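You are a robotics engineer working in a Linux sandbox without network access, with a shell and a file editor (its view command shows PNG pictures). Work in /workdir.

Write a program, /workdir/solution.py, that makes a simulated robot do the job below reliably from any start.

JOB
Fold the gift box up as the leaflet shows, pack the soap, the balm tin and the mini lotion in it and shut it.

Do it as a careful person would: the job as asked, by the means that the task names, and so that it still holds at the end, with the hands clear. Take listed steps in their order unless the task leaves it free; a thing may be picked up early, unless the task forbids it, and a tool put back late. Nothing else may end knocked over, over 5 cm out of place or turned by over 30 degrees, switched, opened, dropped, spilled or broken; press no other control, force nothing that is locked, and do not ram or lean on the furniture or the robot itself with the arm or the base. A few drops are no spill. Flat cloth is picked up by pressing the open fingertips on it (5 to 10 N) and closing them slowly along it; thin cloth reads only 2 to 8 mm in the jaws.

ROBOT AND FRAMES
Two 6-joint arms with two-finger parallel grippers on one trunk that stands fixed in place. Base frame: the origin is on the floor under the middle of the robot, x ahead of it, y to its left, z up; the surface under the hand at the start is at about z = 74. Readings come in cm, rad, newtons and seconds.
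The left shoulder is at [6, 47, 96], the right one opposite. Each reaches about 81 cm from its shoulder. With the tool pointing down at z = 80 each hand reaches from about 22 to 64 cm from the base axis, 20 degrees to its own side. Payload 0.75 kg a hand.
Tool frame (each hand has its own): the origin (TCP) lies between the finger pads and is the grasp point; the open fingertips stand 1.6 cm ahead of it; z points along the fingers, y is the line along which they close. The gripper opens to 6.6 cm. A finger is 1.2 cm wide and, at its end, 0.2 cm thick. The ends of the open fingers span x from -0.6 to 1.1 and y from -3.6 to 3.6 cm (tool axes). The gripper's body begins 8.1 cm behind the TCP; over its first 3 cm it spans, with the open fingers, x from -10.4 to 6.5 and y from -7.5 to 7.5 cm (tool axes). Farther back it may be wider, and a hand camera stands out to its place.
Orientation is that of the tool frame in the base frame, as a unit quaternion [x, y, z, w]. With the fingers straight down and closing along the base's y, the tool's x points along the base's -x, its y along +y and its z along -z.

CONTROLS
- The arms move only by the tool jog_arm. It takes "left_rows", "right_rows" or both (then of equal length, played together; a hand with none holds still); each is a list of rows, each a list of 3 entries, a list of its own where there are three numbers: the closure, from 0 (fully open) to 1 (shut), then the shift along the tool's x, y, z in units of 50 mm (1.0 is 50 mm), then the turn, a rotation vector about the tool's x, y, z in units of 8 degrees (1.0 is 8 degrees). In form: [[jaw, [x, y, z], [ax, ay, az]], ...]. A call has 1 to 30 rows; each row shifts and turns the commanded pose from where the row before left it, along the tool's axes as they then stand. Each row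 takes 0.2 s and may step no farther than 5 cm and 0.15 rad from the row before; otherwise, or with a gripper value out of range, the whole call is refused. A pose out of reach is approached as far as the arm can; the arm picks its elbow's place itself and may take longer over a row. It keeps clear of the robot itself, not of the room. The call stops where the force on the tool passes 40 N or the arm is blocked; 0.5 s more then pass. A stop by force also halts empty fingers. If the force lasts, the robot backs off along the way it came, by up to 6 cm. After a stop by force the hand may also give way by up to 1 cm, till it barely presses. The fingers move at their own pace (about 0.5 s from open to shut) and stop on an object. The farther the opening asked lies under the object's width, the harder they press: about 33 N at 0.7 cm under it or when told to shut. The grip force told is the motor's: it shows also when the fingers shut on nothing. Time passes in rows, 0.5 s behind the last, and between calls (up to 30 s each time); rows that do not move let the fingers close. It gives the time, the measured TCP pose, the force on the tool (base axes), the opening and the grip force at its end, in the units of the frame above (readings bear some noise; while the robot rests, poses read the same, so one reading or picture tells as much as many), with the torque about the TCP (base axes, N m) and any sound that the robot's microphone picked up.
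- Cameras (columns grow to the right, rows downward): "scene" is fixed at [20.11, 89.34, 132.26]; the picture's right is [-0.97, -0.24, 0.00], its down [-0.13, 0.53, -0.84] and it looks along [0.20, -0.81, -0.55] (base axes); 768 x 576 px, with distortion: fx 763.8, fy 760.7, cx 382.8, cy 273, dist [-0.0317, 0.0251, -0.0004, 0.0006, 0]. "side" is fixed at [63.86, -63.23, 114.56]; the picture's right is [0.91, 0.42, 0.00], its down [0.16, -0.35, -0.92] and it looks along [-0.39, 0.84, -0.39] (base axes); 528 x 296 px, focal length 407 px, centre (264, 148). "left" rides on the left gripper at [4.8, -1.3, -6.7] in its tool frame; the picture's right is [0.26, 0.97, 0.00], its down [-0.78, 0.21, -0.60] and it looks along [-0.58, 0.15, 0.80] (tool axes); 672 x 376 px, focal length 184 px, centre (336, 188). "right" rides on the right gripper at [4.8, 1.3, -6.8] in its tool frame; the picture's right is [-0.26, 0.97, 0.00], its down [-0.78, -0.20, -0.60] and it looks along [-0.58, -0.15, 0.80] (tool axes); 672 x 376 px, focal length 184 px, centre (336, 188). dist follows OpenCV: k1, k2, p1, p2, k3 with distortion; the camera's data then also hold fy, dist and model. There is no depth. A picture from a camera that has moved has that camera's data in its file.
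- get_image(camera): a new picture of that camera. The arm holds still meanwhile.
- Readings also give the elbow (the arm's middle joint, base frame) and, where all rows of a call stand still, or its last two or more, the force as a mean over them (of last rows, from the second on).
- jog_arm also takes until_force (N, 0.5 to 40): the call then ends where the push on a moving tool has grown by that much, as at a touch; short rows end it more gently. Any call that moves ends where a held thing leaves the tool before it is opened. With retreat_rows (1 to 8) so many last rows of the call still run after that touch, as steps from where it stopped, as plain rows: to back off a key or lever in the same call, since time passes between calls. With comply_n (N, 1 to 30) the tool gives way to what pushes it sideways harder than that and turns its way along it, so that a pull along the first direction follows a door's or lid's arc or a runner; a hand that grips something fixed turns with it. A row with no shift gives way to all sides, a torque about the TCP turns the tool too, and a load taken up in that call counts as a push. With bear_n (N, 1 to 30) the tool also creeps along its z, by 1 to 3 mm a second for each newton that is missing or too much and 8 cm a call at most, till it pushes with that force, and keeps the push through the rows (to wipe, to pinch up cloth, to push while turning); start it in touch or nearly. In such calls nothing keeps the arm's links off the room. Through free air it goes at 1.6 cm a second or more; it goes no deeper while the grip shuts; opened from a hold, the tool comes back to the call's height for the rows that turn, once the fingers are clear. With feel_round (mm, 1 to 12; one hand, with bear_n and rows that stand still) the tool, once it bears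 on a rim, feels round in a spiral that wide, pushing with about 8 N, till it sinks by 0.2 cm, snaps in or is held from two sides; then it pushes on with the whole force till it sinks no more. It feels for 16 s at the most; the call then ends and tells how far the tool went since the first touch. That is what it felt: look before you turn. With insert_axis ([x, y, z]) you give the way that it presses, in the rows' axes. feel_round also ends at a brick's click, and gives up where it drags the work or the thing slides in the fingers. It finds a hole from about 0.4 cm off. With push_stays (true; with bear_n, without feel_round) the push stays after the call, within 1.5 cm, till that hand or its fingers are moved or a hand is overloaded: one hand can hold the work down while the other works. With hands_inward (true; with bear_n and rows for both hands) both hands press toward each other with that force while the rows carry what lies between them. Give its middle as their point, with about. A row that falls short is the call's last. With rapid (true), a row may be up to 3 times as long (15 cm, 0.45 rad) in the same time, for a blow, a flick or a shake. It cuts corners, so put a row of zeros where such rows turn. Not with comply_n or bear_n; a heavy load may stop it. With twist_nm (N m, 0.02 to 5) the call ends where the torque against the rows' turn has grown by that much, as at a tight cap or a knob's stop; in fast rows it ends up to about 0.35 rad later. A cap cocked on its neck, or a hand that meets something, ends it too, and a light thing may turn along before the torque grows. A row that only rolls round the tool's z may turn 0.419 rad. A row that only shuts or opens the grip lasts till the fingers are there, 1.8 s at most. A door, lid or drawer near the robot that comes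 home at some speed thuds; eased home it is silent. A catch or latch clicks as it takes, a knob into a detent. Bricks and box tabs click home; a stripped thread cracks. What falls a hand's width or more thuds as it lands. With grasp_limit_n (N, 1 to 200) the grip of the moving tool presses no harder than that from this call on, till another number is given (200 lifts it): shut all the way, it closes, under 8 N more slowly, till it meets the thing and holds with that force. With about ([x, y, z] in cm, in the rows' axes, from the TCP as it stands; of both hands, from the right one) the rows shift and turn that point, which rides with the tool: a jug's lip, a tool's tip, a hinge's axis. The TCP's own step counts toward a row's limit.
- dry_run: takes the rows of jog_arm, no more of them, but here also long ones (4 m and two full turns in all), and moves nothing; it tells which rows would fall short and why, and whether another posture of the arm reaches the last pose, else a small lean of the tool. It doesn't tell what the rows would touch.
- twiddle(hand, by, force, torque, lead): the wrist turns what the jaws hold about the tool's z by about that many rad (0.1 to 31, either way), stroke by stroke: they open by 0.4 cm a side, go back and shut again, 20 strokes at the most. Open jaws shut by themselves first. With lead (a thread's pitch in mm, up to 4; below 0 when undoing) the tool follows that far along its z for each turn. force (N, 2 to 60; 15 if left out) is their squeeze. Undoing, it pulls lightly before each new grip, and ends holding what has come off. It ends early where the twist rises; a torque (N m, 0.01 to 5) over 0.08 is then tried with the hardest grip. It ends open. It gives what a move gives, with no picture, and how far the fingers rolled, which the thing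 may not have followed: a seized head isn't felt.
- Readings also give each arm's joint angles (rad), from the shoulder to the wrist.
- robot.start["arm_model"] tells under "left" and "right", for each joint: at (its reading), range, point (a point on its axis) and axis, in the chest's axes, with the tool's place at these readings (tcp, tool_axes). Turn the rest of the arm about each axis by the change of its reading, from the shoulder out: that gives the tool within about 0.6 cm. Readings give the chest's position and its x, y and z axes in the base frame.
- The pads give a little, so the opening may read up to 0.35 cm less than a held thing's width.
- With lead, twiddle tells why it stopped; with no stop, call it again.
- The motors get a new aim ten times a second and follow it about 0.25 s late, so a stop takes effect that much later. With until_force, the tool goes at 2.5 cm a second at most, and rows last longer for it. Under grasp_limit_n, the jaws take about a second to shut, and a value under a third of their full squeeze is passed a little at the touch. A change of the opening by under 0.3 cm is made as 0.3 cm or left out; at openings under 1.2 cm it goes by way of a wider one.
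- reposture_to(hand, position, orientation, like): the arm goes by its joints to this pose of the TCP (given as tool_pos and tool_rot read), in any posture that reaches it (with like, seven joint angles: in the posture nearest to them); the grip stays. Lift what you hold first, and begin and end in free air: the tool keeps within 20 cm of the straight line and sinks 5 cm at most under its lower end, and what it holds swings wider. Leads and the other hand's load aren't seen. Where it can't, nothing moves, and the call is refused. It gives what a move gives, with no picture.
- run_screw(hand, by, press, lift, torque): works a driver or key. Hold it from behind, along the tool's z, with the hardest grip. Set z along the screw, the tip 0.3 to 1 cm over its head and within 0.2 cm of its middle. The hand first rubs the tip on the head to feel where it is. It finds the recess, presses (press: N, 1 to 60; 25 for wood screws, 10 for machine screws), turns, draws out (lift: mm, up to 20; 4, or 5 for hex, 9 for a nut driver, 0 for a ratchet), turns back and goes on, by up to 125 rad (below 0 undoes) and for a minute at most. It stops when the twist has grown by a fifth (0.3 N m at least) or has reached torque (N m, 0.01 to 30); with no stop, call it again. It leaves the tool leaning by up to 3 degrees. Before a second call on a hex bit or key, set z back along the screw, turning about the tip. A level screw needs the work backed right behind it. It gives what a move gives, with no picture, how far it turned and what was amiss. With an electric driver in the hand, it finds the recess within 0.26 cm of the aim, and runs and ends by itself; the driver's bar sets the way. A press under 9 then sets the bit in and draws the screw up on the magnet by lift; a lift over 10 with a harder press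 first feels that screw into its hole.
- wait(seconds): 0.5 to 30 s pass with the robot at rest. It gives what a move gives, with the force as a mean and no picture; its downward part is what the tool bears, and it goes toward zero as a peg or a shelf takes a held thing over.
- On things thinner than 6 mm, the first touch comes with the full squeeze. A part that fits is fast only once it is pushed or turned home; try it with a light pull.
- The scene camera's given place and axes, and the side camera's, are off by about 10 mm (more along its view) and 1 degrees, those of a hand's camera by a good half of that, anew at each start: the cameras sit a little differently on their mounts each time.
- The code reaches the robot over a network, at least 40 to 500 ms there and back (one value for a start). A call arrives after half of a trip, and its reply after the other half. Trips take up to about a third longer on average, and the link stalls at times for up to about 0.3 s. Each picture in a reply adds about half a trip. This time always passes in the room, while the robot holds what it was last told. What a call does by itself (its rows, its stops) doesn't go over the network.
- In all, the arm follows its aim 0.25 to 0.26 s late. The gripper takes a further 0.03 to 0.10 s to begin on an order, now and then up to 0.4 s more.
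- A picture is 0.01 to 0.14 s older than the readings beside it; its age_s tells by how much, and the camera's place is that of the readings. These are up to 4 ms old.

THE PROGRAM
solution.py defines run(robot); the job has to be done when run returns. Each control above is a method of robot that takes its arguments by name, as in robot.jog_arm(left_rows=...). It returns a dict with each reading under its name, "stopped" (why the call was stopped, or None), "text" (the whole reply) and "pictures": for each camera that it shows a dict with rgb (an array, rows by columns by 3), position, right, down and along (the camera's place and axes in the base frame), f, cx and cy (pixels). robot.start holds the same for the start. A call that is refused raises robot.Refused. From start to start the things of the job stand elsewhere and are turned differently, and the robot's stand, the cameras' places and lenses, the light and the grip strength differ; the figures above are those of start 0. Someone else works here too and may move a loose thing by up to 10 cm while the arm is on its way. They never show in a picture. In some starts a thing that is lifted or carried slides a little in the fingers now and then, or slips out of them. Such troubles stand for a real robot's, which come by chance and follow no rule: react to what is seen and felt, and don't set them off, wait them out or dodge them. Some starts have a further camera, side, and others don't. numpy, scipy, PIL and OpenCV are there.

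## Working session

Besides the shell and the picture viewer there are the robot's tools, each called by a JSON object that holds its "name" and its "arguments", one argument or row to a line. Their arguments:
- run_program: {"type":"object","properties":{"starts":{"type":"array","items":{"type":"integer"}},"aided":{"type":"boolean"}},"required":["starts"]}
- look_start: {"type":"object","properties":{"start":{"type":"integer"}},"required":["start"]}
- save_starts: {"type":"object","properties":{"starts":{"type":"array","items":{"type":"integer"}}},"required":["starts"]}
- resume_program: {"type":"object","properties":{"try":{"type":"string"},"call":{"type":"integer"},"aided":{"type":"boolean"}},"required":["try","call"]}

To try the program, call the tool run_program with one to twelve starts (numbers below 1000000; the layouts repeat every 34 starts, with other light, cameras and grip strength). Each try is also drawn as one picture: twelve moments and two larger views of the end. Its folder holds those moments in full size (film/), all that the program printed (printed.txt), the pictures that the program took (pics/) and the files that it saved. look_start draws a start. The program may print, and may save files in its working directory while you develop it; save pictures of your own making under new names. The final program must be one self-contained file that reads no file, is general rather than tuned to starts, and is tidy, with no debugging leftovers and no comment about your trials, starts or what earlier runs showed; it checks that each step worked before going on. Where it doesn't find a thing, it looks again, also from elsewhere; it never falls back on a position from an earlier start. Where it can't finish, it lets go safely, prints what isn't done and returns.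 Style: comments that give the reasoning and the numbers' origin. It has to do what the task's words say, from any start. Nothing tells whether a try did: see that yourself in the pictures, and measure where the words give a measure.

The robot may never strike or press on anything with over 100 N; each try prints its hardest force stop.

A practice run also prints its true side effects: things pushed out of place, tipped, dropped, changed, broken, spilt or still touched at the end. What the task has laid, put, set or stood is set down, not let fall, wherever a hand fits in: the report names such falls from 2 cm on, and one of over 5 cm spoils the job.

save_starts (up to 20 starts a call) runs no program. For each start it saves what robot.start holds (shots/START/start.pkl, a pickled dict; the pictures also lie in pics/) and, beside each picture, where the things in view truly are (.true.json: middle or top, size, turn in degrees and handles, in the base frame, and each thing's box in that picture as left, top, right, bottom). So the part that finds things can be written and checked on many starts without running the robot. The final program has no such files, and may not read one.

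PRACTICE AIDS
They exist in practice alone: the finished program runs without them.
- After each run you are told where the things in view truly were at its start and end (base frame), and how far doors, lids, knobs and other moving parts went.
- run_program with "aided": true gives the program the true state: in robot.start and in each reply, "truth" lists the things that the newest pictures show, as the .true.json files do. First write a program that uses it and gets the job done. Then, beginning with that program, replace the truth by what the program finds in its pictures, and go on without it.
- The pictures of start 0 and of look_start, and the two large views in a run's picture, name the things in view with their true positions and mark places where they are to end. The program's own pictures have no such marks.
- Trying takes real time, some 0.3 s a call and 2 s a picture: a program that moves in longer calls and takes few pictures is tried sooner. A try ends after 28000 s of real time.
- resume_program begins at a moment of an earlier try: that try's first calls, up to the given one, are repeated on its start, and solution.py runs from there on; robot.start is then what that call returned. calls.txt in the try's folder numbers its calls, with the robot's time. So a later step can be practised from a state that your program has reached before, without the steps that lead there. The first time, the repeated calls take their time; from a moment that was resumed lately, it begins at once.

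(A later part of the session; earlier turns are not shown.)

```bash
cd /workdir; cp -r src dev/src_0735; cat src/5_job.py
```

```text
# ---------------------------------------------------------------------------------------- packing and shutting

class Job(Folder):
    # Side by side, each with its length along X. They leave room for a finger beside each, and keep 1 cm from the
    # side walls and the front wall, where the wings and the flap come down.
    PLACES = {'soap': (-3.2, -1.4), 'tin': (4.4, -1.4), 'lotion': (0.5, 3.7)}
    STAND = (39, 17.5, 15)          # the box's place and heading, which leave bare table before it
    RELAY = V(35, 1.5, TABLE)       # where the hands pass things on if it is free: before the box, in reach of both
    GRIP = 0.7      # height of the fingertips over what a thing lies on
    # For things at the end of the reach, the mildest first: the hand's lean along the thing and across it, and a
    # skew of the jaws, which turn the thing as they shut.
    GRIPS = sorted(itertools.product(range(-40, 41, 8), range(-12, 13, 6), range(-36, 37, 12)),
                   key=lambda grip: np.abs(grip) @ (1, 3, 1.5))

    def sweep(self, arm, y, leans):
        """Pictures of the table round y. The fingers leave only a strip of the view free, so the hand pans outward."""
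        self.up(arm, 21)
        for outward in leans:
            arm.travel(V(38, y, 95), lean(-outward, 0, -EX), TIP, OPEN)
            self.go(settle=True)
            yield self.picture(arm.hand)

    def views(self, point):
        """Pictures of one place from both hands, each leaning toward its shoulder, and from the scene camera."""
        cams = []
        for arm, other, leans in ((self.left, self.right, (5, 30)), (self.right, self.left, (15, 35))):
            self.park(other, 19)
            way = unit((SHOULDER[arm.hand] - point) * (1, 1, 0))
            for R in (frame(-EZ * cosd(angle) - way * sind(angle), way) for angle in leans):
                if arm.reaches(point - 23 * R[:, 2], R):
                    self.up(arm, 19)
                    arm.travel(point - 23 * R[:, 2], R, TIP, OPEN)
                    self.go(settle=True)
                    cams.append(self.picture(arm.hand))
        self.park(self.right)
        return cams + [self.picture('scene')]

    def read_labels(self, name):
        """The point under a thing that lies label up, and its heading, looked for from place to place; or None."""
        for arm, y in ((self.right, -8), (self.left, 14), (self.right, -28), (self.left, 34)):
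            self.park(self.left if arm is self.right else self.right)
            for cam in self.sweep(arm, y, (20, 0, 38)):
                if found := find_lying(cam, name, V(44, y), 26):
                    return found
            if found := find_lying(self.picture('scene'), name, V(44, 0), 40):
                return found
        return None

    def search(self, name, places):
        """A thing's middle and axes, however it lies, where it shows best of these places; or None."""
        sure = 0.25 if name == 'tin' else 0.6       # see find_body
        best = (0.6 * sure,)
        for point in (V(x, y, TABLE) for x, y in places):
            cams = self.views(point)
            body = find_body(cams, name, self.world.poses(self.world.x), point, 10)
            best = max(best, body, key=lambda body: body[0])
            if best[0] > sure:
                break
            # Near the leaflet the colours tell little; a label that two views put in one place lies flat there.
            labels = filter(None, (find_lying(cam, name, point, 10) for cam in cams))
            for (under, yaw), (again, _) in itertools.combinations(labels, 2):
                if norm(under - again) < 0.6:
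                    return under + EZ * GOODS[name][0][2] / 2, rz(yaw)
        return best[1:] or None

    def locate(self, name):
        """The point under a thing and its heading. One that stands on edge is first laid flat."""
        for _ in range(5):
            body = name in self.last_known and self.search(name, [self.last_known.pop(name)[:2]])
            if not body and (found := self.read_labels(name)):
                return found
            body = body or self.search(name, itertools.product((34, 49), (17, 0, -17, 34)))
            if not body:
                raise Stuck(f'the {name} is not to be seen')
            middle, axes = body
            if abs(axes[2, 2]) > cosd(45):      # let go at that slant, it falls flat by itself
                under = V(*middle[:2], max(TABLE, middle[2] - GOODS[name][0][2] / 2))
                return under, math.degrees(math.atan2(axes[1, 0], axes[0, 0]))
            self.shove(name, middle, axes, 2)
        raise Stuck(f'the {name} does not lie flat')

    def inside(self, point, margin=0):
        x, y, _ = self.local(point)
        return abs(x) < HALF_X + margin and abs(y) < HALF_Y + margin

    def leeway(self, point, way):
        """How far it is from a point to a wall, going this way: 9 at most. Between its ears the back is open."""
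        steps = np.arange(0, 9, 0.1)
        x, y, _ = self.local(point + steps[:, None] * way).T
        hollow = (abs(x) < 8.5) & (y > -6.15) & ((y < 6.4) | (abs(x) < 2.6))
        return steps[(abs(x) < 8.8) & (y > -7.05) & (y < 6.7) & ~hollow].min(initial=9)

    def hemmed_in(self, name, under, R):
        """Whether a wall is in the way of the open fingers, whose outer faces slope by 23 degrees."""
        need = GOODS[name][0][1] / 2 + 0.4 + math.tan(math.radians(23)) * max(0, TABLE + FRONT - 1.3 - under[2])
        return any(self.leeway(under + x * R[:, 0], y * R[:, 1]) < need for x in (-0.9, 0.9) for y in (-1, 1))

    def holds(self, name, under, R):
        """Grips that no wall hinders, the planned one first. In the box they go along a thing, or round the tin."""
        length, width, _ = GOODS[name][0]
        shares = sorted(np.linspace(-1, 1, 13), key=abs) if self.inside(under) else [0]
        holds = [(under + 0.4 * u * (length - width) * R[:, 0], rz(90 * u * (name == 'tin')) @ R) for u in shares]
        return [hold for hold in holds if not self.hemmed_in(name, *hold)]

    @staticmethod
    def crowding(cam, name, under, R):
        """In tenths, how much of the room for the fingers is not the floor's red in a close picture."""
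        _, width, height = GOODS[name][0]
        room = V(*((x, side * (width / 2 + y), -height)
                   for x in (-0.9, -0.3, 0.3, 0.9) for y in (0.4, 0.7, 1) for side in (1, -1)))
        pixels = project(cam, under + room @ R.T)[None].astype(np.float32)
        return round(10 - 10 * is_red(cv2.remap(cam['tone'], pixels, None, cv2.INTER_LINEAR)).mean())

    def shove(self, name, middle, axes, k):
        """Push a thing along its axis k, by its upper edge, so that it comes off a wall or falls flat."""
        way = unit(axes[:, k] * (1, 1, 0))
        way = max(way, -way, key=lambda w: self.leeway(middle, w) + 0.01 * w @ (self.RELAY - middle))
        body = skin(name)[0] @ axes.T
        depth, top = -(body @ way).min(), middle[2] + body[:, 2].max()
        gap = self.leeway(middle, -way) - depth
        if gap >= 2:                                # the shut fingers push, their leading face upright
            opening, leans, behind, sink, push = 0, (-15, 0), depth + 0.9, 1.1, 3
        elif top > TABLE + 4.4:                     # as high as the wall: a finger on its top draws it over
            opening, leans, behind, sink, push = 0, (0, -15), -0.4, 0, 3.5
        elif gap > 0.9 and self.inside(middle):     # a push would take the box along, so the jaws spread the gap
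            opening, leans, behind, sink, push = 0, (20, 10), depth + gap - 0.5, 0.9, 1
        else:                                       # astride the wall, one finger wedges down between the two
            opening, leans, behind, sink, push = OPEN, (8, 0, -10), depth + gap, 1.3, 3
        start = V(*middle[:2], top - sink) - behind * way
        stances = [(arm, frame(-EZ * cosd(angle) - way * sind(angle), side * np.cross(EZ, way)))
                   for angle in leans for arm in self.arms for side in (1, -1)]
        arm, R = next(((arm, R) for arm, R in stances
                       if all(arm.reaches(start + (along - opening / 2) * way, R) for along in (0, push))),
                      (self.right, self.B @ self.reaching(self.right, self.local(start))))
        self.park(self.right if arm is self.left else self.left)
        above = V(*start[:2], max(top + 0.5, TABLE + 4.2))      # if it can, the finger meets the wall from the side
        self.over(arm, self.local(above + 0.5 * way), self.B.T @ R, TIP + EY * np.sign(R[:, 1] @ way) * opening / 2,
                  opening, 12)
        self.to(arm, self.local(above), n=2)
        self.to(arm, self.local(start), force=-3 * EZ, step=0.6)
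        self.to(arm, self.local(start + push * way), force=-3 * EZ, opening=opening or 2 * (push == 1), n=6)
        self.up(arm, 10)
        self.go()
        self.last_known[name] = middle + 3 * way
        self.look_at_lid()

    def turn_lengthwise(self, name, under, yaw):
        """Far out, the hand has to lean, and can then grip only what points toward the shoulder.

        A fingertip pushes the thing's farther end outward; it pivots a fifth of its length short of its middle.
        """
        arm, (length, width, _) = self.right, GOODS[name][0]
        outward, along = unit((under - SHOULDER['right']) * (1, 1, 0)), rz(yaw) @ EX
        along *= np.sign(along @ outward)
        sense = np.sign(np.cross(along, outward)[2])
        lever = (0.7 * length - 1) * along - (width / 2 + 1) * rz(90 * sense) @ along + 0.8 * EZ
        path = [self.local(under - 0.2 * length * along + rz(sense * angle) @ lever) for angle in range(0, 51, 10)]
        path = [(point, R) for point in path for R in [self.reaching(arm, point)]
                if arm.reaches(self.base(point), self.B @ R)]
        if name == 'tin' or along @ outward > cosd(25) or len(path) < 3:
            raise Stuck(f'the {name} is out of reach')
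        self.over(arm, *path[0], lowest_tip(path[0][1]), 0)
        for pose in (*path[1:], path[-2]):
            self.to(arm, *pose, n=2)
        self.up(arm)
        self.go()

    def lies_packed(self, name, under, yaw):
        """On the floor, and clear of where the wings and the flap come down."""
        length, width, _ = GOODS[name][0]
        c, s = abs(cosd(yaw - self.world.yaw)), abs(sind(yaw - self.world.yaw))
        half = V(length, width) / 2 if name == 'tin' else V(length * c + width * s, length * s + width * c) / 2
        middle = self.local(under)[:2]
        return under[2] < TABLE + 1 and all(middle - half > (-7.9, -5.4)) and all(middle + half < (7.9, 6.8))

    def bare_spot(self):
        """Bare table that both hands reach, with as much room round it as a thing and the open fingers need."""
        cams = [self.picture('scene'), *self.sweep(self.right, -2, (0, 20))]
        views = [top_view(cam, cam['tone'], V(38, 0, TABLE), 22, 0.5) for cam in cams]
        bare = np.any([is_table(cv2.blur(tone, (3, 3))) for tone, _ in views], 0)
        cells = views[0][1]
        if tin := find_lying(cams[1], 'tin', self.RELAY, 15):       # it is as green as the table
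            bare &= np.linalg.norm(cells - tin[0], axis=2) > 3
        room = cv2.distanceTransform(bare.astype(np.uint8), cv2.DIST_L2, 5) * 0.5
        left, right = (np.linalg.norm((cells - shoulder)[..., :2], axis=2) for shoulder in SHOULDER.values())
        # The left hand has to stand upright there, and both have to keep off the robot's own platform.
        barred = (left > 57) | (right > 62) | (cells[..., 0] < 30)
        score = np.minimum(room, 6) - 0.05 * np.linalg.norm(cells - self.RELAY, axis=2) - 9 * barred
        return cells.reshape(-1, 3)[score.argmax()]

    def plan(self, arm, name, under, yaw, goal):
        """The most upright grip that reaches both the thing and the goal: the hand's orientation at each, or None."""
        def reaches(point, R):
            return arm.reaches(point + self.GRIP * EZ, R) and arm.reaches(point + 7 * EZ, R)

        def bearing(point):
            return math.degrees(math.atan2(*(point - SHOULDER[arm.hand])[1::-1]))

        def twist(point, R):
            return abs(arm.solve(point + self.GRIP * EZ, R)[5])

        into_box = goal[2] > TABLE
        for along, across, skew in self.GRIPS[:1] if into_box else self.GRIPS:
            if (GOODS[name][0][1] + 1.2 * abs(sind(skew))) / cosd(skew) > OPEN - 1:
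                continue
            pairs = []
            for heading in range(0, 360, 30) if name == 'tin' else (yaw, yaw + 180):
                pick = rz(heading + skew) @ rot(EX, across) @ rot(EY, along) @ DOWN
                puts = ([self.B @ DOWN, self.B @ rz(180) @ DOWN] if into_box
                        else [rz(bearing(goal) - bearing(under)) @ pick])
                pairs += [(pick, put) for put in puts if reaches(under, pick) and reaches(goal, put)]
            if pairs:
                return min(pairs, key=lambda pair: (self.hemmed_in(name, under, pair[0]),
                                                    twist(under, pair[0]) + twist(goal, pair[1])))
        return None

    def spot(self, cam, name, under):
        """Find a thing that lies flat where it is expected, by its label or else by its colours; or near by."""
        found = find_good(cam, name, under, 1.2, 0.65)
        if not found:
            mean, middle, axes = find_body([cam], name, self.world.poses(self.world.x), under, 2, level=True)
            if mean > 0.4:
                found = V(*middle[:2], under[2]), math.degrees(math.atan2(axes[1, 0], axes[0, 0]))
        found = found or find_lying(cam, name, under, 12)
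        if found:
            self.last_known[name] = found[0]
        return found

    def lift_to(self, arm, point, R, height):
        self.up(arm, height)
        arm.travel(V(*point[:2], TABLE + height), R, pace=0.5)
        self.go(settle=True)

    def lower(self, arm, point, R):
        self.over(arm, point, R, TIP, None, 0)
        if self.at(arm, measured=True)[2] > point[2] + 1:
            raise Bumped('something is in the way')

    def set_down(self, arm, point, R):
        self.lower(arm, point + 0.5 * EZ, R)
        self.to(arm, point, force=-2 * EZ)
        self.go()
        self.to(arm, opening=arm.width + 0.9, n=3)
        self.up(arm, 10)
        self.go()

    def check_box(self):
        """The box is still where it was. If it doesn't show, the left hand rises for a look and comes back."""
        was, (p, R) = self.origin, self.left.pose(self.left.meant)
        hidden = not self.glance(1, 3, {})
        if hidden:
            self.look_at_lid()
        if norm(self.origin - was) > 1.5:
            raise Bumped('the box has moved')
        if hidden:
            self.over(self.left, self.local(p + R @ TIP), self.B.T @ R, z=12)

    @staticmethod
    def check_grip(arm, name):
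        if not -0.7 < arm.width - GOODS[name][0][1] < 1.2:
            raise Bumped(f'the {name} is not in the hand')

    def grasp(self, arm, name, point, R):
        """Take a thing across its width. Tells whether the fingers got down beside it."""
        if self.inside(point, 4):       # there is little room: the fingers get in line while still over the walls
            arm.travel(point + 5.5 * EZ, R, TIP, GOODS[name][0][1] + 0.9)
        try:
            self.lower(arm, self.local(point), self.B.T @ R)
        except Bumped:
            self.let_go()
            return False
        self.to(arm, opening=0, n=4)
        self.go()
        self.check_grip(arm, name)
        return True

    def carry(self, arm, name, under, goal, pick, put):
        """Pick a thing up and set it down at goal; after a mishap, where it came from. Tells whether it went."""
        grip = EZ * max(self.GRIP, 0.2 + abs(pick[2, 1]) * OPEN / 2 + abs(pick[2, 0]) * 0.6)
        if not self.grasp(arm, name, under + grip, pick):
            return False
        # Gently and low, in case it slips out: 1.2 cm over the walls, or over the other things.
        height = self.local(under + grip)[2] + (6.2 if self.inside(under) or self.inside(goal) else 3.5)
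        try:
            self.lift_to(arm, goal, put, height)
            self.check_grip(arm, name)
            self.set_down(arm, self.local(goal + grip), self.B.T @ put)
        except Bumped:
            if arm.opening == 0 and arm.width > 2:
                arm.restart(arm.sent)
                self.lift_to(arm, under, pick, height)
                self.set_down(arm, self.local(under + grip), self.B.T @ pick)
            raise
        finally:
            self.last_known[name] = self.base(self.at(arm, measured=True))
        return True

    def move_good(self, arm, name, cam, under, yaw, goal, pick, put):
        """Carry a thing by its freest grip, and see where it then lies. If the fingers find no room, push it along."""
        holds = [hold for hold in self.holds(name, under, pick) if arm.reaches(*hold)] or [(under, pick)]
        point, pick = min(holds, key=lambda hold: self.crowding(cam, name, *hold))
        if arm is self.left:
            self.check_box()
        if not self.carry(arm, name, point, goal + put @ pick.T @ (point - under), pick, put):
            self.shove(name, under + EZ * GOODS[name][0][2] / 2, rz(yaw), 0)
            return None
        if arm is self.left:
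            self.check_box()
        return self.spot(self.picture(arm.hand), name, goal)

    def advance(self, name, found):
        """Bring a thing one stage on. Gives where it is then seen, and whether it was set down in the box.

        Only the right hand reaches the board and only the left one stands upright over the box, so they relay.
        What has fallen into the box, or lies amiss there, is taken out and packed anew.
        """
        left, right = self.arms
        goal = self.base((*self.PLACES[name], CARD))
        arm = left if self.plan(left, name, *found, goal) else right
        boxing = arm is left and not self.inside(found[0])
        if not boxing:
            self.park(left)
            goal = self.bare_spot()
        if arm is left:
            self.park(right)
        for _ in range(3):
            was, plan = found[0], self.plan(arm, name, *found, goal)
            if not plan:
                if arm is right:
                    self.turn_lengthwise(name, *found)
                return self.spot(self.picture(arm.hand), name, was), False
            if not self.holds(name, was, plan[0]):
                self.shove(name, was + EZ * GOODS[name][0][2] / 2, self.B if name == 'tin' else rz(found[1]), 1)
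                return None, False
            self.over(arm, self.local(was + 6.2 * EZ), self.B.T @ plan[0], TIP, OPEN)       # for a close look
            cam = self.picture(arm.hand)
            found = self.spot(cam, name, was)
            if not found:
                break
            plan = self.plan(arm, name, *found, goal)
            if plan and norm((found[0] - was)[:2]) < 1.5:
                return self.move_good(arm, name, cam, *found, goal, *plan), boxing
        return found, False

    def pack_good(self, name):
        found = None
        for _ in range(14):
            try:
                self.stand_box(*self.STAND)
                found, boxed = self.advance(name, found or self.locate(name))
                if boxed and found and self.lies_packed(name, *found):
                    return
            except Bumped:
                found = None
                self.let_go()
                self.look_at_lid()

    def pack(self):
        """All three are looked at in the end; if one isn't in, those that lie off their places are packed anew."""
        astray = list(GOODS)
        for _ in range(3):
            for name in astray:
                self.pack_good(name)
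            self.up(self.left)
            self.left.travel(self.base((0, 2, 14)), self.B @ rz(90) @ DOWN, TIP, OPEN)
            self.go(settle=True)
            cam = self.picture('left')
            found = {name: self.spot(cam, name, self.base((*self.PLACES[name], CARD))) for name in GOODS}
            missing = [name for name in GOODS if not (found[name] and self.lies_packed(name, *found[name]))]
            if not missing:
                return
            astray = [name for name in GOODS
                      if name in missing or norm(self.local(found[name][0])[:2] - self.PLACES[name]) > 1]
        raise Stuck(f'the {missing[0]} is not in the box')

    # ---- shutting. Angles are the lid's against the table: 0 is wide open, 180 shut.

    @staticmethod
    def on_lid(angle, radius, gap=0, bent=0):
        """A point over the lid's outside. The back wall rises with the lid till it meets its ears, at 87."""
        return (V(0, HALF_Y, CARD / 2) + rot(EX, min(angle - bent, 87)) @ EY * BACK
                + rot(EX, angle) @ V(0, radius, -CARD / 2 - gap))

    def lid_push(self, angle, start=45, back=0, bent=0):
        """The left hand's front finger on the lid, ever nearer its crease, which leaves room for the right hand.

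        A lid that is bent already would fold on before the back wall rises, and land its wings on the ears:
        that one is pushed close to its crease till the wall is up.
        """
        radius = np.interp(angle - bent, *(((80, 92), (2, 5.3)) if bent else ((50, 145), (11.5, 5.3))))
        R = rot(EX, -np.interp(angle, (50, 90, 150, 168), (52, 44, 44, 38))) @ DOWN
        push = np.interp(angle - start, (0, 45), (0, 20)) / max(radius, 5.3)
        return dict(point=self.on_lid(angle, radius, 0, bent), R=R, tip=TIP - EY * np.sign(R[1, 1]) * 3.5,
                    force=rot(EX, angle) @ EZ * push - EY * back)

    def push_flap(self, lid, heading, force, gap=0, n=2):
        """The right fingertip on the flap, as far out as the front wall lets it.

        It pushes toward the lid's crease, so that the lid is neither drawn shut nor open.
        """
        edge, Q = self.on_lid(lid, LID, -CARD / 2), rot(EX, heading)
        point = edge + Q @ V(0, min(2.9, edge[2] - 6.3), -CARD / 2 - gap)
        self.to(self.right, point, tip=TIP - EX * np.interp(heading, (215, 235), (0, 0.6)),
                force=force * unit(self.on_lid(lid, 0) - point), n=n)

    LID_HAND = lean(-10, -45)       # the right hand, leaning out of the lid's way
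    LID_CREASES = ('back_wall', 'lid', 'flap')
    # Their angles when shut, ajar, sprung open late with the flap bent back or not, and sprung open early.
    LID_RESTS = ((87, 92, 88), (87, 77, 88), (52, 54, 25), (52, 48, 60), (48, 25, 60), (42, 0, 60))

    def lower_lid(self):
        """The left hand brings the lid over till the wings dip in, while the right one holds the box back."""
        left, right = self.arms
        (_, along, normal), start, bent = self.lid(), self.lid_angle(), self.world.angle('lid')
        bent *= bent > 25
        first = self.lid_push(start, start, bent=bent)
        self.over(left, first['point'] + 4.5 * along - 2.5 * normal, first['R'], first['tip'], OPEN, 21)
        self.to(left, first['point'] - 2 * normal)
        self.go(settle=True)
        self.over(right, (0, -6.55, 5.8), self.LID_HAND, lowest_tip(self.LID_HAND), 0)
        self.to(right, (0, -6.55, 4.95), force=-18 * EZ)
        self.go()
        for share in np.linspace(0, 1, 13):
            self.to(left, **self.lid_push(start + (max(144, bent + 92) - start) * share, start, bent=bent), n=2)
            self.to(right, force=(0, np.interp(share, (0, 0.45, 0.75, 1), (1, 5, 5, 1)), -18), n=2)
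        self.go()
        self.to(right)
        self.to(right, (0, -6.55, 6), n=2)      # straight up, or it draws the box along
        self.to(right, (0, -10, 7), n=3)
        self.go()

    def tuck_flap(self, start):
        """The flap rests too far out to clear the front wall, so it is held past square while the lid goes down.

        The left hand's rear finger then stands behind the back wall and takes the push.
        """
        left, right = self.arms
        heading = start + self.world.angle('flap')
        self.to(left, **self.lid_push(start), n=5)
        self.to(right, (0, -11, 11))
        self.go(settle=True)
        self.push_flap(start, heading, 0, gap=1.2, n=None)
        self.go(settle=True)
        for share in np.linspace(0, 1, 6):
            self.push_flap(start, heading + (262 - heading) * share, 7 * share)
            self.to(left, **self.lid_push(start, back=4 * share), n=2)
        self.go()
        for angle in np.linspace(start, 166, 5)[1:]:        # at 163 the flap's edge passes the wall's top
            self.push_flap(angle, np.interp(angle, (150, 162), (262, 270)), 8, n=3)
            self.to(left, **self.lid_push(angle, back=5), n=3)
        # The pushed flap props the lid up by some degrees, so the push eases and the lid sinks before the finger goes.
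        self.push_flap(166, 270, 3, n=6)
        self.to(left, **self.lid_push(171, back=3), n=3)
        self.go()
        self.to(right, (0, -8, 8))
        self.to(left, **self.lid_push(171), n=3)
        self.to(right, (0, -7.5, 10))
        self.to(right, self.on_lid(170, 11.3, 1.2), tip=lowest_tip(self.LID_HAND))
        self.go()
        self.to(right, self.on_lid(170, 11.3))
        self.go()
        self.to(left, self.at(left) + (0, 1, 1.5), n=4)

    def press_lid(self):
        """Nothing stops the lid at the rim, so it is pressed only till it is level. Tells whether it got there."""
        right, level = self.right, self.on_lid(180, 11.5)
        for force in (1, 3, 5):
            self.to(right, level, force=-force * EZ, n=6)
            self.go()
            above = self.at(right, measured=True)[2] - level[2]
            if above < 0.35 or above > 2.8:     # so high, the flap stands on the wall
                break
        if above < 0.6:
            self.robot.wait(seconds=5)
        self.up(right, 12)
        self.up(self.left, 14)
        self.go()
        return above < 0.6

    def lid_angle(self):
        return self.world.angle('back_wall') + self.world.angle('lid')

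    def shut(self):
        level = False

        def act():
            nonlocal level
            if self.lid_angle() < 90:
                self.stand_box(*self.STAND)
            level, start = False, self.lid_angle()
            self.doubts = {self.LID_CREASES: self.LID_RESTS, 'back_wall': between(32, 88), 'lid': between(0, 96),
                           'flap': between(14, 94)}     # a flap that lands on the wall is bent back
            if start < 140:
                self.lower_lid()
            else:
                R = rot(EX, -40) @ DOWN
                self.over(self.left, self.on_lid(150, 5.3) + (0, 1, 1), R, TIP - EY * np.sign(R[1, 1]) * 3.5, OPEN, 14)
                self.over(self.right, (0, -11, 11), self.LID_HAND, TIP, 0, 11)
            self.tuck_flap(np.clip(start, 150, 163))
            level = self.press_lid()
            self.expect(self.LID_CREASES, self.LID_RESTS[0 if level else 1], 3)
            self.park(self.right)
            self.look_at_lid()

        self.park(self.right)
        self.look_at_lid()
        # The finger tells that the lid got level, the pictures that it stayed: they show that to about 8 degrees.
        self.repeat('the lid is not shut', 4, lambda: level and self.lid_angle() > 167, act)

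    def clear(self):
        self.park(self.left, 22)
        self.park(self.right)

    STEPS = ('survey', 'place_blank', 'raise_sides', 'fold_ears', 'crease_front', 'roll_front', 'raise_back',
             'fold_lid_tabs', 'pack', 'shut', 'clear')


def run(robot):
    job = Job(robot)
    for k, step in enumerate(job.STEPS):
        try:
            getattr(job, step)()
        except Exception as trouble:        # whatever it is, the hands must not stay on the box
            with contextlib.suppress(robot.Refused):
                job.let_go()
            print(f'Stopped: {trouble}. Not done: {", ".join(job.STEPS[k:]).replace("_", " ")}.')
            return
    print('The box is folded, packed and shut.')
```

```bash
cd /workdir; ls runs | tail -20; ls runs/115_start1004; tail -40 runs/115_start1004/log.txt; cat dev/q/show.py; cat dev/q/shutfit.py
```

```text
111_start1008
111_start1009
111_start1010
111_start1011
111_start1012
112_start252
113_start253
114_start253
115_start1004
115_start264
115_start265
115_start266
115_start267
115_start268
115_start269
115_start270
115_start271
115_start272
115_start273
115_start274
b266.pkl
b279.pkl
b355.pkl
calls.txt
ex100.pkl
ex107.pkl
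ex112.pkl
ex126.pkl
ex135.pkl
ex144.pkl
ex153.pkl
ex172.pkl
ex192.pkl
ex199.pkl
ex209.pkl
ex213.pkl
ex223.pkl
ex235.pkl
ex239.pkl
ex249.pkl
ex254.pkl
ex281.pkl
ex291.pkl
ex319.pkl
ex329.pkl
ex357.pkl
ex367.pkl
ex374.pkl
ex395.pkl
ex412.pkl
ex49.pkl
ex58.pkl
ex67.pkl
ex79.pkl
ex86.pkl
ex91.pkl
film
film.png
g253.pkl
g254.pkl
g257.pkl
g259.pkl
g261.pkl
g263.pkl
g266.pkl
g275.pkl
g279.pkl
g280.pkl
g281.pkl
g290.pkl
g291.pkl
g292.pkl
g295.pkl
g297.pkl
g299.pkl
g301.pkl
g304.pkl
g313.pkl
g317.pkl
g318.pkl
g319.pkl
g328.pkl
g329.pkl
g330.pkl
g333.pkl
g335.pkl
g337.pkl
g339.pkl
g342.pkl
g351.pkl
g355.pkl
g356.pkl
g357.pkl
g366.pkl
g367.pkl
g368.pkl
g370.pkl
log.txt
pics
printed.txt
solution.py
w0.pkl
w112.pkl
w126.pkl
w135.pkl
w144.pkl
w153.pkl
w172.pkl
w192.pkl
w209.pkl
w223.pkl
w235.pkl
w249.pkl
w292.pkl
w330.pkl
w370.pkl
w374.pkl
w395.pkl
w40.pkl
w412.pkl
w49.pkl
w58.pkl
w67.pkl
w91.pkl
#351 FIND lotion right span 1.2 z 74.0 34.8,1.5,74.0 yaw 200 | 34.7,1.3,75.1 yaw 110.0 T0
#355 FIND lotion left span 1.2 z 74.0 none | 34.7,1.3,75.1 yaw 110.0 T0
#355 BODY lotion n1 sc 0.90 35.0,1.4,75.1 T0 | 34.7,1.3,75.1 T0
#360 grasp<carry l -8.3,-13.7,0.5 e -0.1,0.1,-0.2 F -0,0,4 w3.59 | -0.1,0.1,0.2 bw=40 fbe=87 ffe=90 fs=89 gw=88? f=58? fw=89 iw=91 nbe=87 nfe=90 ns=89 nw=84? wt=88  
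#361 lift_to<carry l 0.6,3.8,7.0 e 0.2,0.1,0.1 F 2,-3,-3 w3.59 | -0.1,0.1,0.2 bw=40 fbe=87 ffe=90 fs=89 gw=88 f=58? fw=89 iw=91 nbe=87 nfe=90? ns=89 nw=84? wt=88  
#364 set_down<carry l 0.6,3.8,1.0 e 0.1,0.1,-0.0 F -1,3,4 w3.59 | -0.1,0.1,0.2 bw=40 fbe=87 ffe=90 fs=89 gw=88? f=58? fw=89 iw=91 nbe=87 nfe=90 ns=89 nw=84? wt=88  
#365 set_down<carry l 0.6,3.7,10.0 e 0.1,0.1,-0.0 F -0,-1,-2 w4.49 | -0.1,0.1,0.2 bw=40 fbe=87 ffe=90 fs=89 gw=88 f=58? fw=89 iw=91 nbe=87 nfe=90? ns=89 nw=84? wt=88  
#368 FIND lotion left span 1.2 z 74.3 38.9,20.4,74.3 yaw 193 | 38.8,20.5,75.4 yaw 104.0 T0
#369 pack<run l 0.1,2.0,14.0 e 0.1,0.0,-0.0 F -1,0,-2 | -0.1,0.1,0.3 bw=40 fbe=87 ffe=90? fs=89 gw=88 f=58? fw=89 iw=91 nbe=87 nfe=90? ns=89 nw=84 wt=88  
#370 FIND soap left span 1.2 z 74.3 36.6,14.3,74.3 yaw 10 | 36.5,14.3,75.4 yaw 11.0 T0
#370 FIND tin left span 1.2 z 74.3 44.1,16.5,74.3 yaw -8 | 44.1,16.5,75.3 yaw 81.0 T0
#370 FIND lotion left span 1.2 z 74.3 39.1,20.4,74.3 yaw 194 | 38.8,20.5,75.4 yaw 104.0 T0
== #370 t=828 shut
#374 LOOK LSLSLS at 39.4,16.8,14.6 fw=91 wt=88 iw=92 bw=39 f=57 fs=89 ffe=90 fbe=87 gw=87 ns=89 nfe=90 nbe=87 nw=82  | -0.1,0.1,0.4 bw=40 fbe=87 ffe=90? fs=89 gw=88 f=58 fw=89? iw=91? nbe=87 nfe=90? ns=89 nw=84 wt=88
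-- #374 t=833 try: the lid is not shut
#377 lower_lid<act2 l 0.3,21.0,9.1 e 0.3,0.2,0.1 F -0,0,3 | -0.1,0.1,0.4 bw=40 fbe=87 ffe=90? fs=89 gw=88 f=58 fw=89? iw=91 nbe=87 nfe=90? ns=89 nw=84 wt=88?  
#380 lower_lid<act2 r -0.4,-6.3,5.1 e -0.4,0.3,0.1 F -4,-3,20 w0.00 | -0.1,0.1,0.4 bw=40? fbe=87? ffe=90 fs=89 gw=88 f=58 fw=90 iw=91 nbe=87? nfe=90 ns=89 nw=84 wt=88  
#381 lower_lid<act2 l 0.2,2.4,8.3 e 0.2,-0.5,0.1 F -2,2,5 r -0.3,-6.2,5.0 e -0.3,0.4,0.1 F -5,-4,21 w0.00 | -0.1,0.2,0.4 bw=90 fbe=90 ffe=90 fs=89? gw=88 f=58 fw=91 iw=91 l=54 nbe=90 nfe=90 ns=89? nw=84? wt=88  
#382 lower_lid<act2 r 0.3,-9.8,7.2 e 0.3,0.2,0.2 F 5,3,-2 w0.00 | -0.0,0.2,0.4 bw=90 fbe=90 ffe=90 fs=89? gw=88 f=58 fw=89 iw=91 l=54 nbe=90 nfe=90 ns=89? nw=84? wt=88  
#383 tuck_flap<act2 l 0.3,2.3,7.8 e 0.3,-0.3,0.1 F -2,3,5 r 0.1,-11.0,11.2 e 0.1,0.0,0.2 F 6,4,-1 w0.00 | -0.0,0.2,0.4 bw=90 fbe=90 ffe=90? fs=89 gw=88 f=58 fw=89 iw=91? l=59 nbe=90 nfe=90? ns=89 nw=87 wt=88  
#384 tuck_flap<act2 r -0.3,-7.0,11.2 e -0.3,0.1,0.0 F -5,-3,1 w0.00 | -0.0,0.2,0.4 bw=90 fbe=90 ffe=90? fs=89 gw=88 f=58 fw=89 iw=91 l=60 nbe=90 nfe=90? ns=89? nw=87 wt=88  
#385 tuck_flap<act2 l 0.0,2.3,7.4 e 0.0,-0.3,-0.3 F -1,4,1 r 0.1,-4.4,8.3 e 0.1,0.1,-0.2 F -6,-9,2 w0.00 | -0.0,0.1,-0.6 bw=86 fbe=89 ffe=90 fs=89? gw=88 f=112 fw=89 iw=91 l=68 nbe=89 nfe=90 ns=89? nw=87? wt=88  
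#386 tuck_flap<act2 l 0.1,1.7,6.0 e 0.1,-0.2,0.1 F -3,4,7 r 0.5,-5.5,6.3 e 0.5,-0.1,-0.0 F 3,-0,-1 w0.00 | 0.1,-0.0,-0.6 bw=86 fbe=89 ffe=90 fs=89? gw=88 f=98 fw=89 iw=91 l=83 nbe=89 nfe=90 ns=89? nw=87? wt=88  
#387 tuck_flap<act2 l 0.1,1.7,5.9 e 0.1,-0.3,0.0 F -1,-0,4 r 0.1,-3.8,8.3 e 0.1,-0.1,0.0 F -6,-5,1 w0.00 | 0.1,-0.0,-0.6 bw=87 fbe=89 ffe=90 fs=89? gw=88 f=92 fw=89 iw=91 l=85 nbe=89 nfe=90 ns=89? nw=87? wt=88  
#388 tuck_flap<act2 r 0.4,-3.9,7.4 e 0.4,0.0,0.4 F 0,1,1 w0.00 | 0.1,-0.0,-0.6 bw=87 fbe=89 ffe=90 fs=89? gw=88 f=92 fw=89 iw=91 l=85 nbe=89 nfe=90 ns=89? nw=87? wt=88  
#389 press_lid<act2 l -0.0,2.8,7.5 e -0.0,-0.1,0.1 F 2,-2,-3 r 0.4,-4.2,5.2 e 0.4,0.1,0.2 F 1,0,2 w0.00 | 0.1,-0.0,-0.6 bw=87 fbe=89 ffe=90 fs=89? gw=88? f=88 fw=89 iw=91 l=92 nbe=89 nfe=90 ns=89? nw=88 wt=88  
#391 press_lid<act2 l -0.2,5.9,13.8 e -0.2,0.2,-0.2 F -0,-1,-3 r 0.2,-3.9,11.8 e 0.3,-0.0,-0.2 F 0,0,-2 w0.00 | 0.1,-0.0,-0.6 bw=88 fbe=90 ffe=90 fs=89? gw=88? f=87 fw=89 iw=91 l=93 nbe=90 nfe=90 ns=89? nw=88 wt=88  
#395 LOOK LSLSLS at 40.0,16.7,14.3 bw=86 l=80 f=89 OFF l-13 nw-6 | -0.5,0.0,-0.3 bw=88 fbe=90 ffe=90? fs=89 gw=88 f=87 fw=89? iw=91? l=93 nbe=90 nfe=90? ns=89 nw=88 wt=88
-- #395 t=890 try: the lid is not shut
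#400 tuck_flap<act2 l -0.3,2.4,6.3 e -0.3,0.2,-0.3 F -1,2,2 r -0.0,-10.9,11.0 e -0.0,0.1,-0.0 F 1,1,0 w0.00 | -0.5,0.0,-0.3 bw=88 fbe=90 ffe=90? fs=89 gw=88 f=87? fw=89 iw=91 l=93 nbe=90 nfe=90? ns=89 nw=88 wt=88  
#401 tuck_flap<act2 r -0.2,-7.0,7.0 e -0.2,0.1,0.2 F -5,-3,1 w0.00 | -0.5,0.0,-0.3 bw=88 fbe=90 ffe=90 fs=89? gw=88 f=87 fw=89 iw=91 l=93 nbe=90 nfe=90 ns=89? nw=88? wt=88  
#402 tuck_flap<act2 l -0.1,1.7,6.6 e -0.1,-0.4,-0.0 F -2,3,2 r -1.7,-3.7,6.5 e -1.7,1.8,0.1 F -5,-3,1 w0.00 | -0.4,-0.3,-0.3 bw=87 fbe=89 ffe=90 fs=89? gw=88? f=87 fw=89 iw=91 l=93 nbe=89 nfe=90 ns=89? nw=88 wt=88  
#403 tuck_flap<act2 l -0.3,1.5,5.8 e -0.3,-0.4,-0.1 F -1,3,1 r -1.0,-4.2,6.4 e -1.0,1.2,0.1 F 4,2,-1 w0.00 | -0.4,-0.5,-0.3 bw=87 fbe=89 ffe=90 fs=89? gw=88 f=87 fw=89 iw=91 l=93 nbe=89 nfe=90 ns=89? nw=88? wt=88  
#404 tuck_flap<act2 l -0.1,1.6,5.7 e -0.1,-0.3,-0.2 F -1,1,1 r -0.4,-3.7,8.2 e -0.4,0.0,-0.0 F -6,-4,1 w0.00 | -0.4,-0.5,-0.3 bw=87 fbe=89 ffe=90 fs=89? gw=88 f=87 fw=89 iw=91 l=93 nbe=89 nfe=90 ns=89? nw=88? wt=88  
#405 tuck_flap<act2 r -0.2,-3.9,7.1 e -0.2,0.1,0.1 F 1,1,1 w0.00 | -0.4,-0.5,-0.3 bw=87 fbe=89 ffe=90 fs=89? gw=88 f=87 fw=89 iw=91 l=93 nbe=89 nfe=90 ns=89? nw=88? wt=88  
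#406 press_lid<act2 l 0.1,2.6,7.7 e 0.1,-0.4,0.3 F 1,-2,-2 r -0.0,-4.2,5.1 e -0.0,0.2,0.1 F -1,-1,3 w0.00 | -0.4,-0.5,-0.3 bw=87 fbe=89 ffe=90 fs=89? gw=88? f=86 fw=89 iw=91 l=93 nbe=89 nfe=90 ns=89? nw=88 wt=88  
#408 press_lid<act2 l -0.1,5.6,14.1 e -0.1,-0.1,0.1 F -0,-0,-2 r -0.1,-4.0,11.6 e -0.1,-0.0,-0.4 F 1,0,-2 w0.00 | -0.4,-0.5,-0.3 bw=88 fbe=90 ffe=90 fs=89? gw=88 f=86 fw=89 iw=91 l=94 nbe=90? nfe=90 ns=89? nw=88 wt=88  
#412 LOOK LSLSLS at 40.1,16.2,14.3 bw=91 l=82 f=89 OFF l-12 nw-5 | -0.5,0.0,-0.3 bw=88 fbe=90 ffe=90? fs=90 gw=88 f=86 fw=89? iw=91? l=94 nbe=90 nfe=90? ns=90 nw=88 wt=88
== #412 t=937 clear
FINISHED t=946 -0.5,0.0,-0.3 bw=88 fbe=90 ffe=90? fs=90 gw=88 f=86 fw=89? iw=91? l=94 nbe=90 nfe=90? ns=90 nw=88 wt=88
"""show.py ex*.pkl ... : replay explain and draw the model on the pictures -> /tmp/show.png"""
import sys,pickle,numpy as np,glob
exec(''.join(open(f).read() for f in sorted(glob.glob('/workdir/src/*.py'))))
rows=[]
for f in sys.argv[1:]:
    S=pickle.load(open(f,'rb')); W=World.__new__(World); W.x,W.P,W.mount,W.calibrating=S['x'].copy(),S['P'].copy(),S['mount'],False
    cams=[dict(c,tone=camera(c)['tone']) for c in S['cams']]
    before={c:round(W.angle(c)) for c in ('back_wall','lid','flap')}
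    ok=W.explain(cams,S['doubts'],S['wide'])
    print(f,ok,before,{c:(round(W.angle(c)),S['T'][c]['now']) for c in ('back_wall','lid','flap')})
    ims=[]
    for c in cams:
        W.x[W.OWN:]=0
        c=W.corrected(c,W.x)[0]; o=project(c,W.box()[0]+W.box()[1]@V(0,8,7)); k=3 if c['name']=='scene' else 2
        h=int(260/k); x0,y0=int(np.clip(o[0]-h,0,c['rgb'].shape[1]-2*h)),int(np.clip(o[1]-h,0,c['rgb'].shape[0]-2*h))
        im=cv2.resize(c['rgb'][y0:y0+2*h,x0:x0+2*h,::-1],None,fx=k,fy=k,interpolation=cv2.INTER_CUBIC)
        i,p,uv,n,line=expected_edges(c,W.poses(W.x),3)
        for (u,v),l in zip(uv,line): cv2.circle(im,(int((u-x0+.5)*k),int((v-y0+.5)*k)),1,(255,255,0) if l else (0,255,255),-1)
        ims.append(cv2.resize(im,(520,520)))
    rows.append(np.hstack(ims))
cv2.imwrite('/tmp/show.png',np.vstack(rows))
"""replay the looks after shutting (and after rolling) with the present doubts"""
import sys,pickle,numpy as np,glob,re
exec(''.join(open(f).read() for f in sorted(glob.glob('/workdir/src/*.py'))))
cv2.setNumThreads(1)
for r in sorted(sum((glob.glob(f'runs/{p}*') for p in sys.argv[1].split(',')),[]))[int(sys.argv[2])::2]:
    L=open(r+'/log.txt').read()
    if 'try: the lid is not' not in L: continue
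    out=r[5:8]+':'+r[-3:]
    for n in re.findall(r'#(\d+) LOOK',L[L.index('try: the lid is not'):]):
        try: S=pickle.load(open(f'{r}/ex{n}.pkl','rb'))
        except: continue
        T=S['T']; C=Job.LID_CREASES
        cams=[dict(c,tone=camera(c)['tone']) for c in S['cams']]
        W=World.__new__(World); W.x,W.P,W.mount,W.calibrating=S['x'].copy(),S['P'].copy(),S['mount'],False
        d={'flap':0,C:Job.LID_RESTS,'back_wall':between(32,88),'lid':between(0,96),'flap':between(14,94)}
        if len(sys.argv)>3: d['flap']=d.pop('flap')
        ok=W.explain(cams,d,S['wide']); b=T['gift_box']; eb=V(*b['centre'][:2],b['yaw'])-V(*W.box()[0][:2],W.yaw)-S['t0']
        t=[T[c]['now'] for c in C]; e=[W.angle(c) for c in C]
        out+=f" | #{n}{'' if ok else '!'} {norm(eb[:2]):.1f} {e[0]+e[1]:.0f}/{t[0]+t[1]:.0f}"+(f" {np.round(e)} {np.round(t)}" if t[0]+t[1]<172 else '')
    print(out,flush=True)
```

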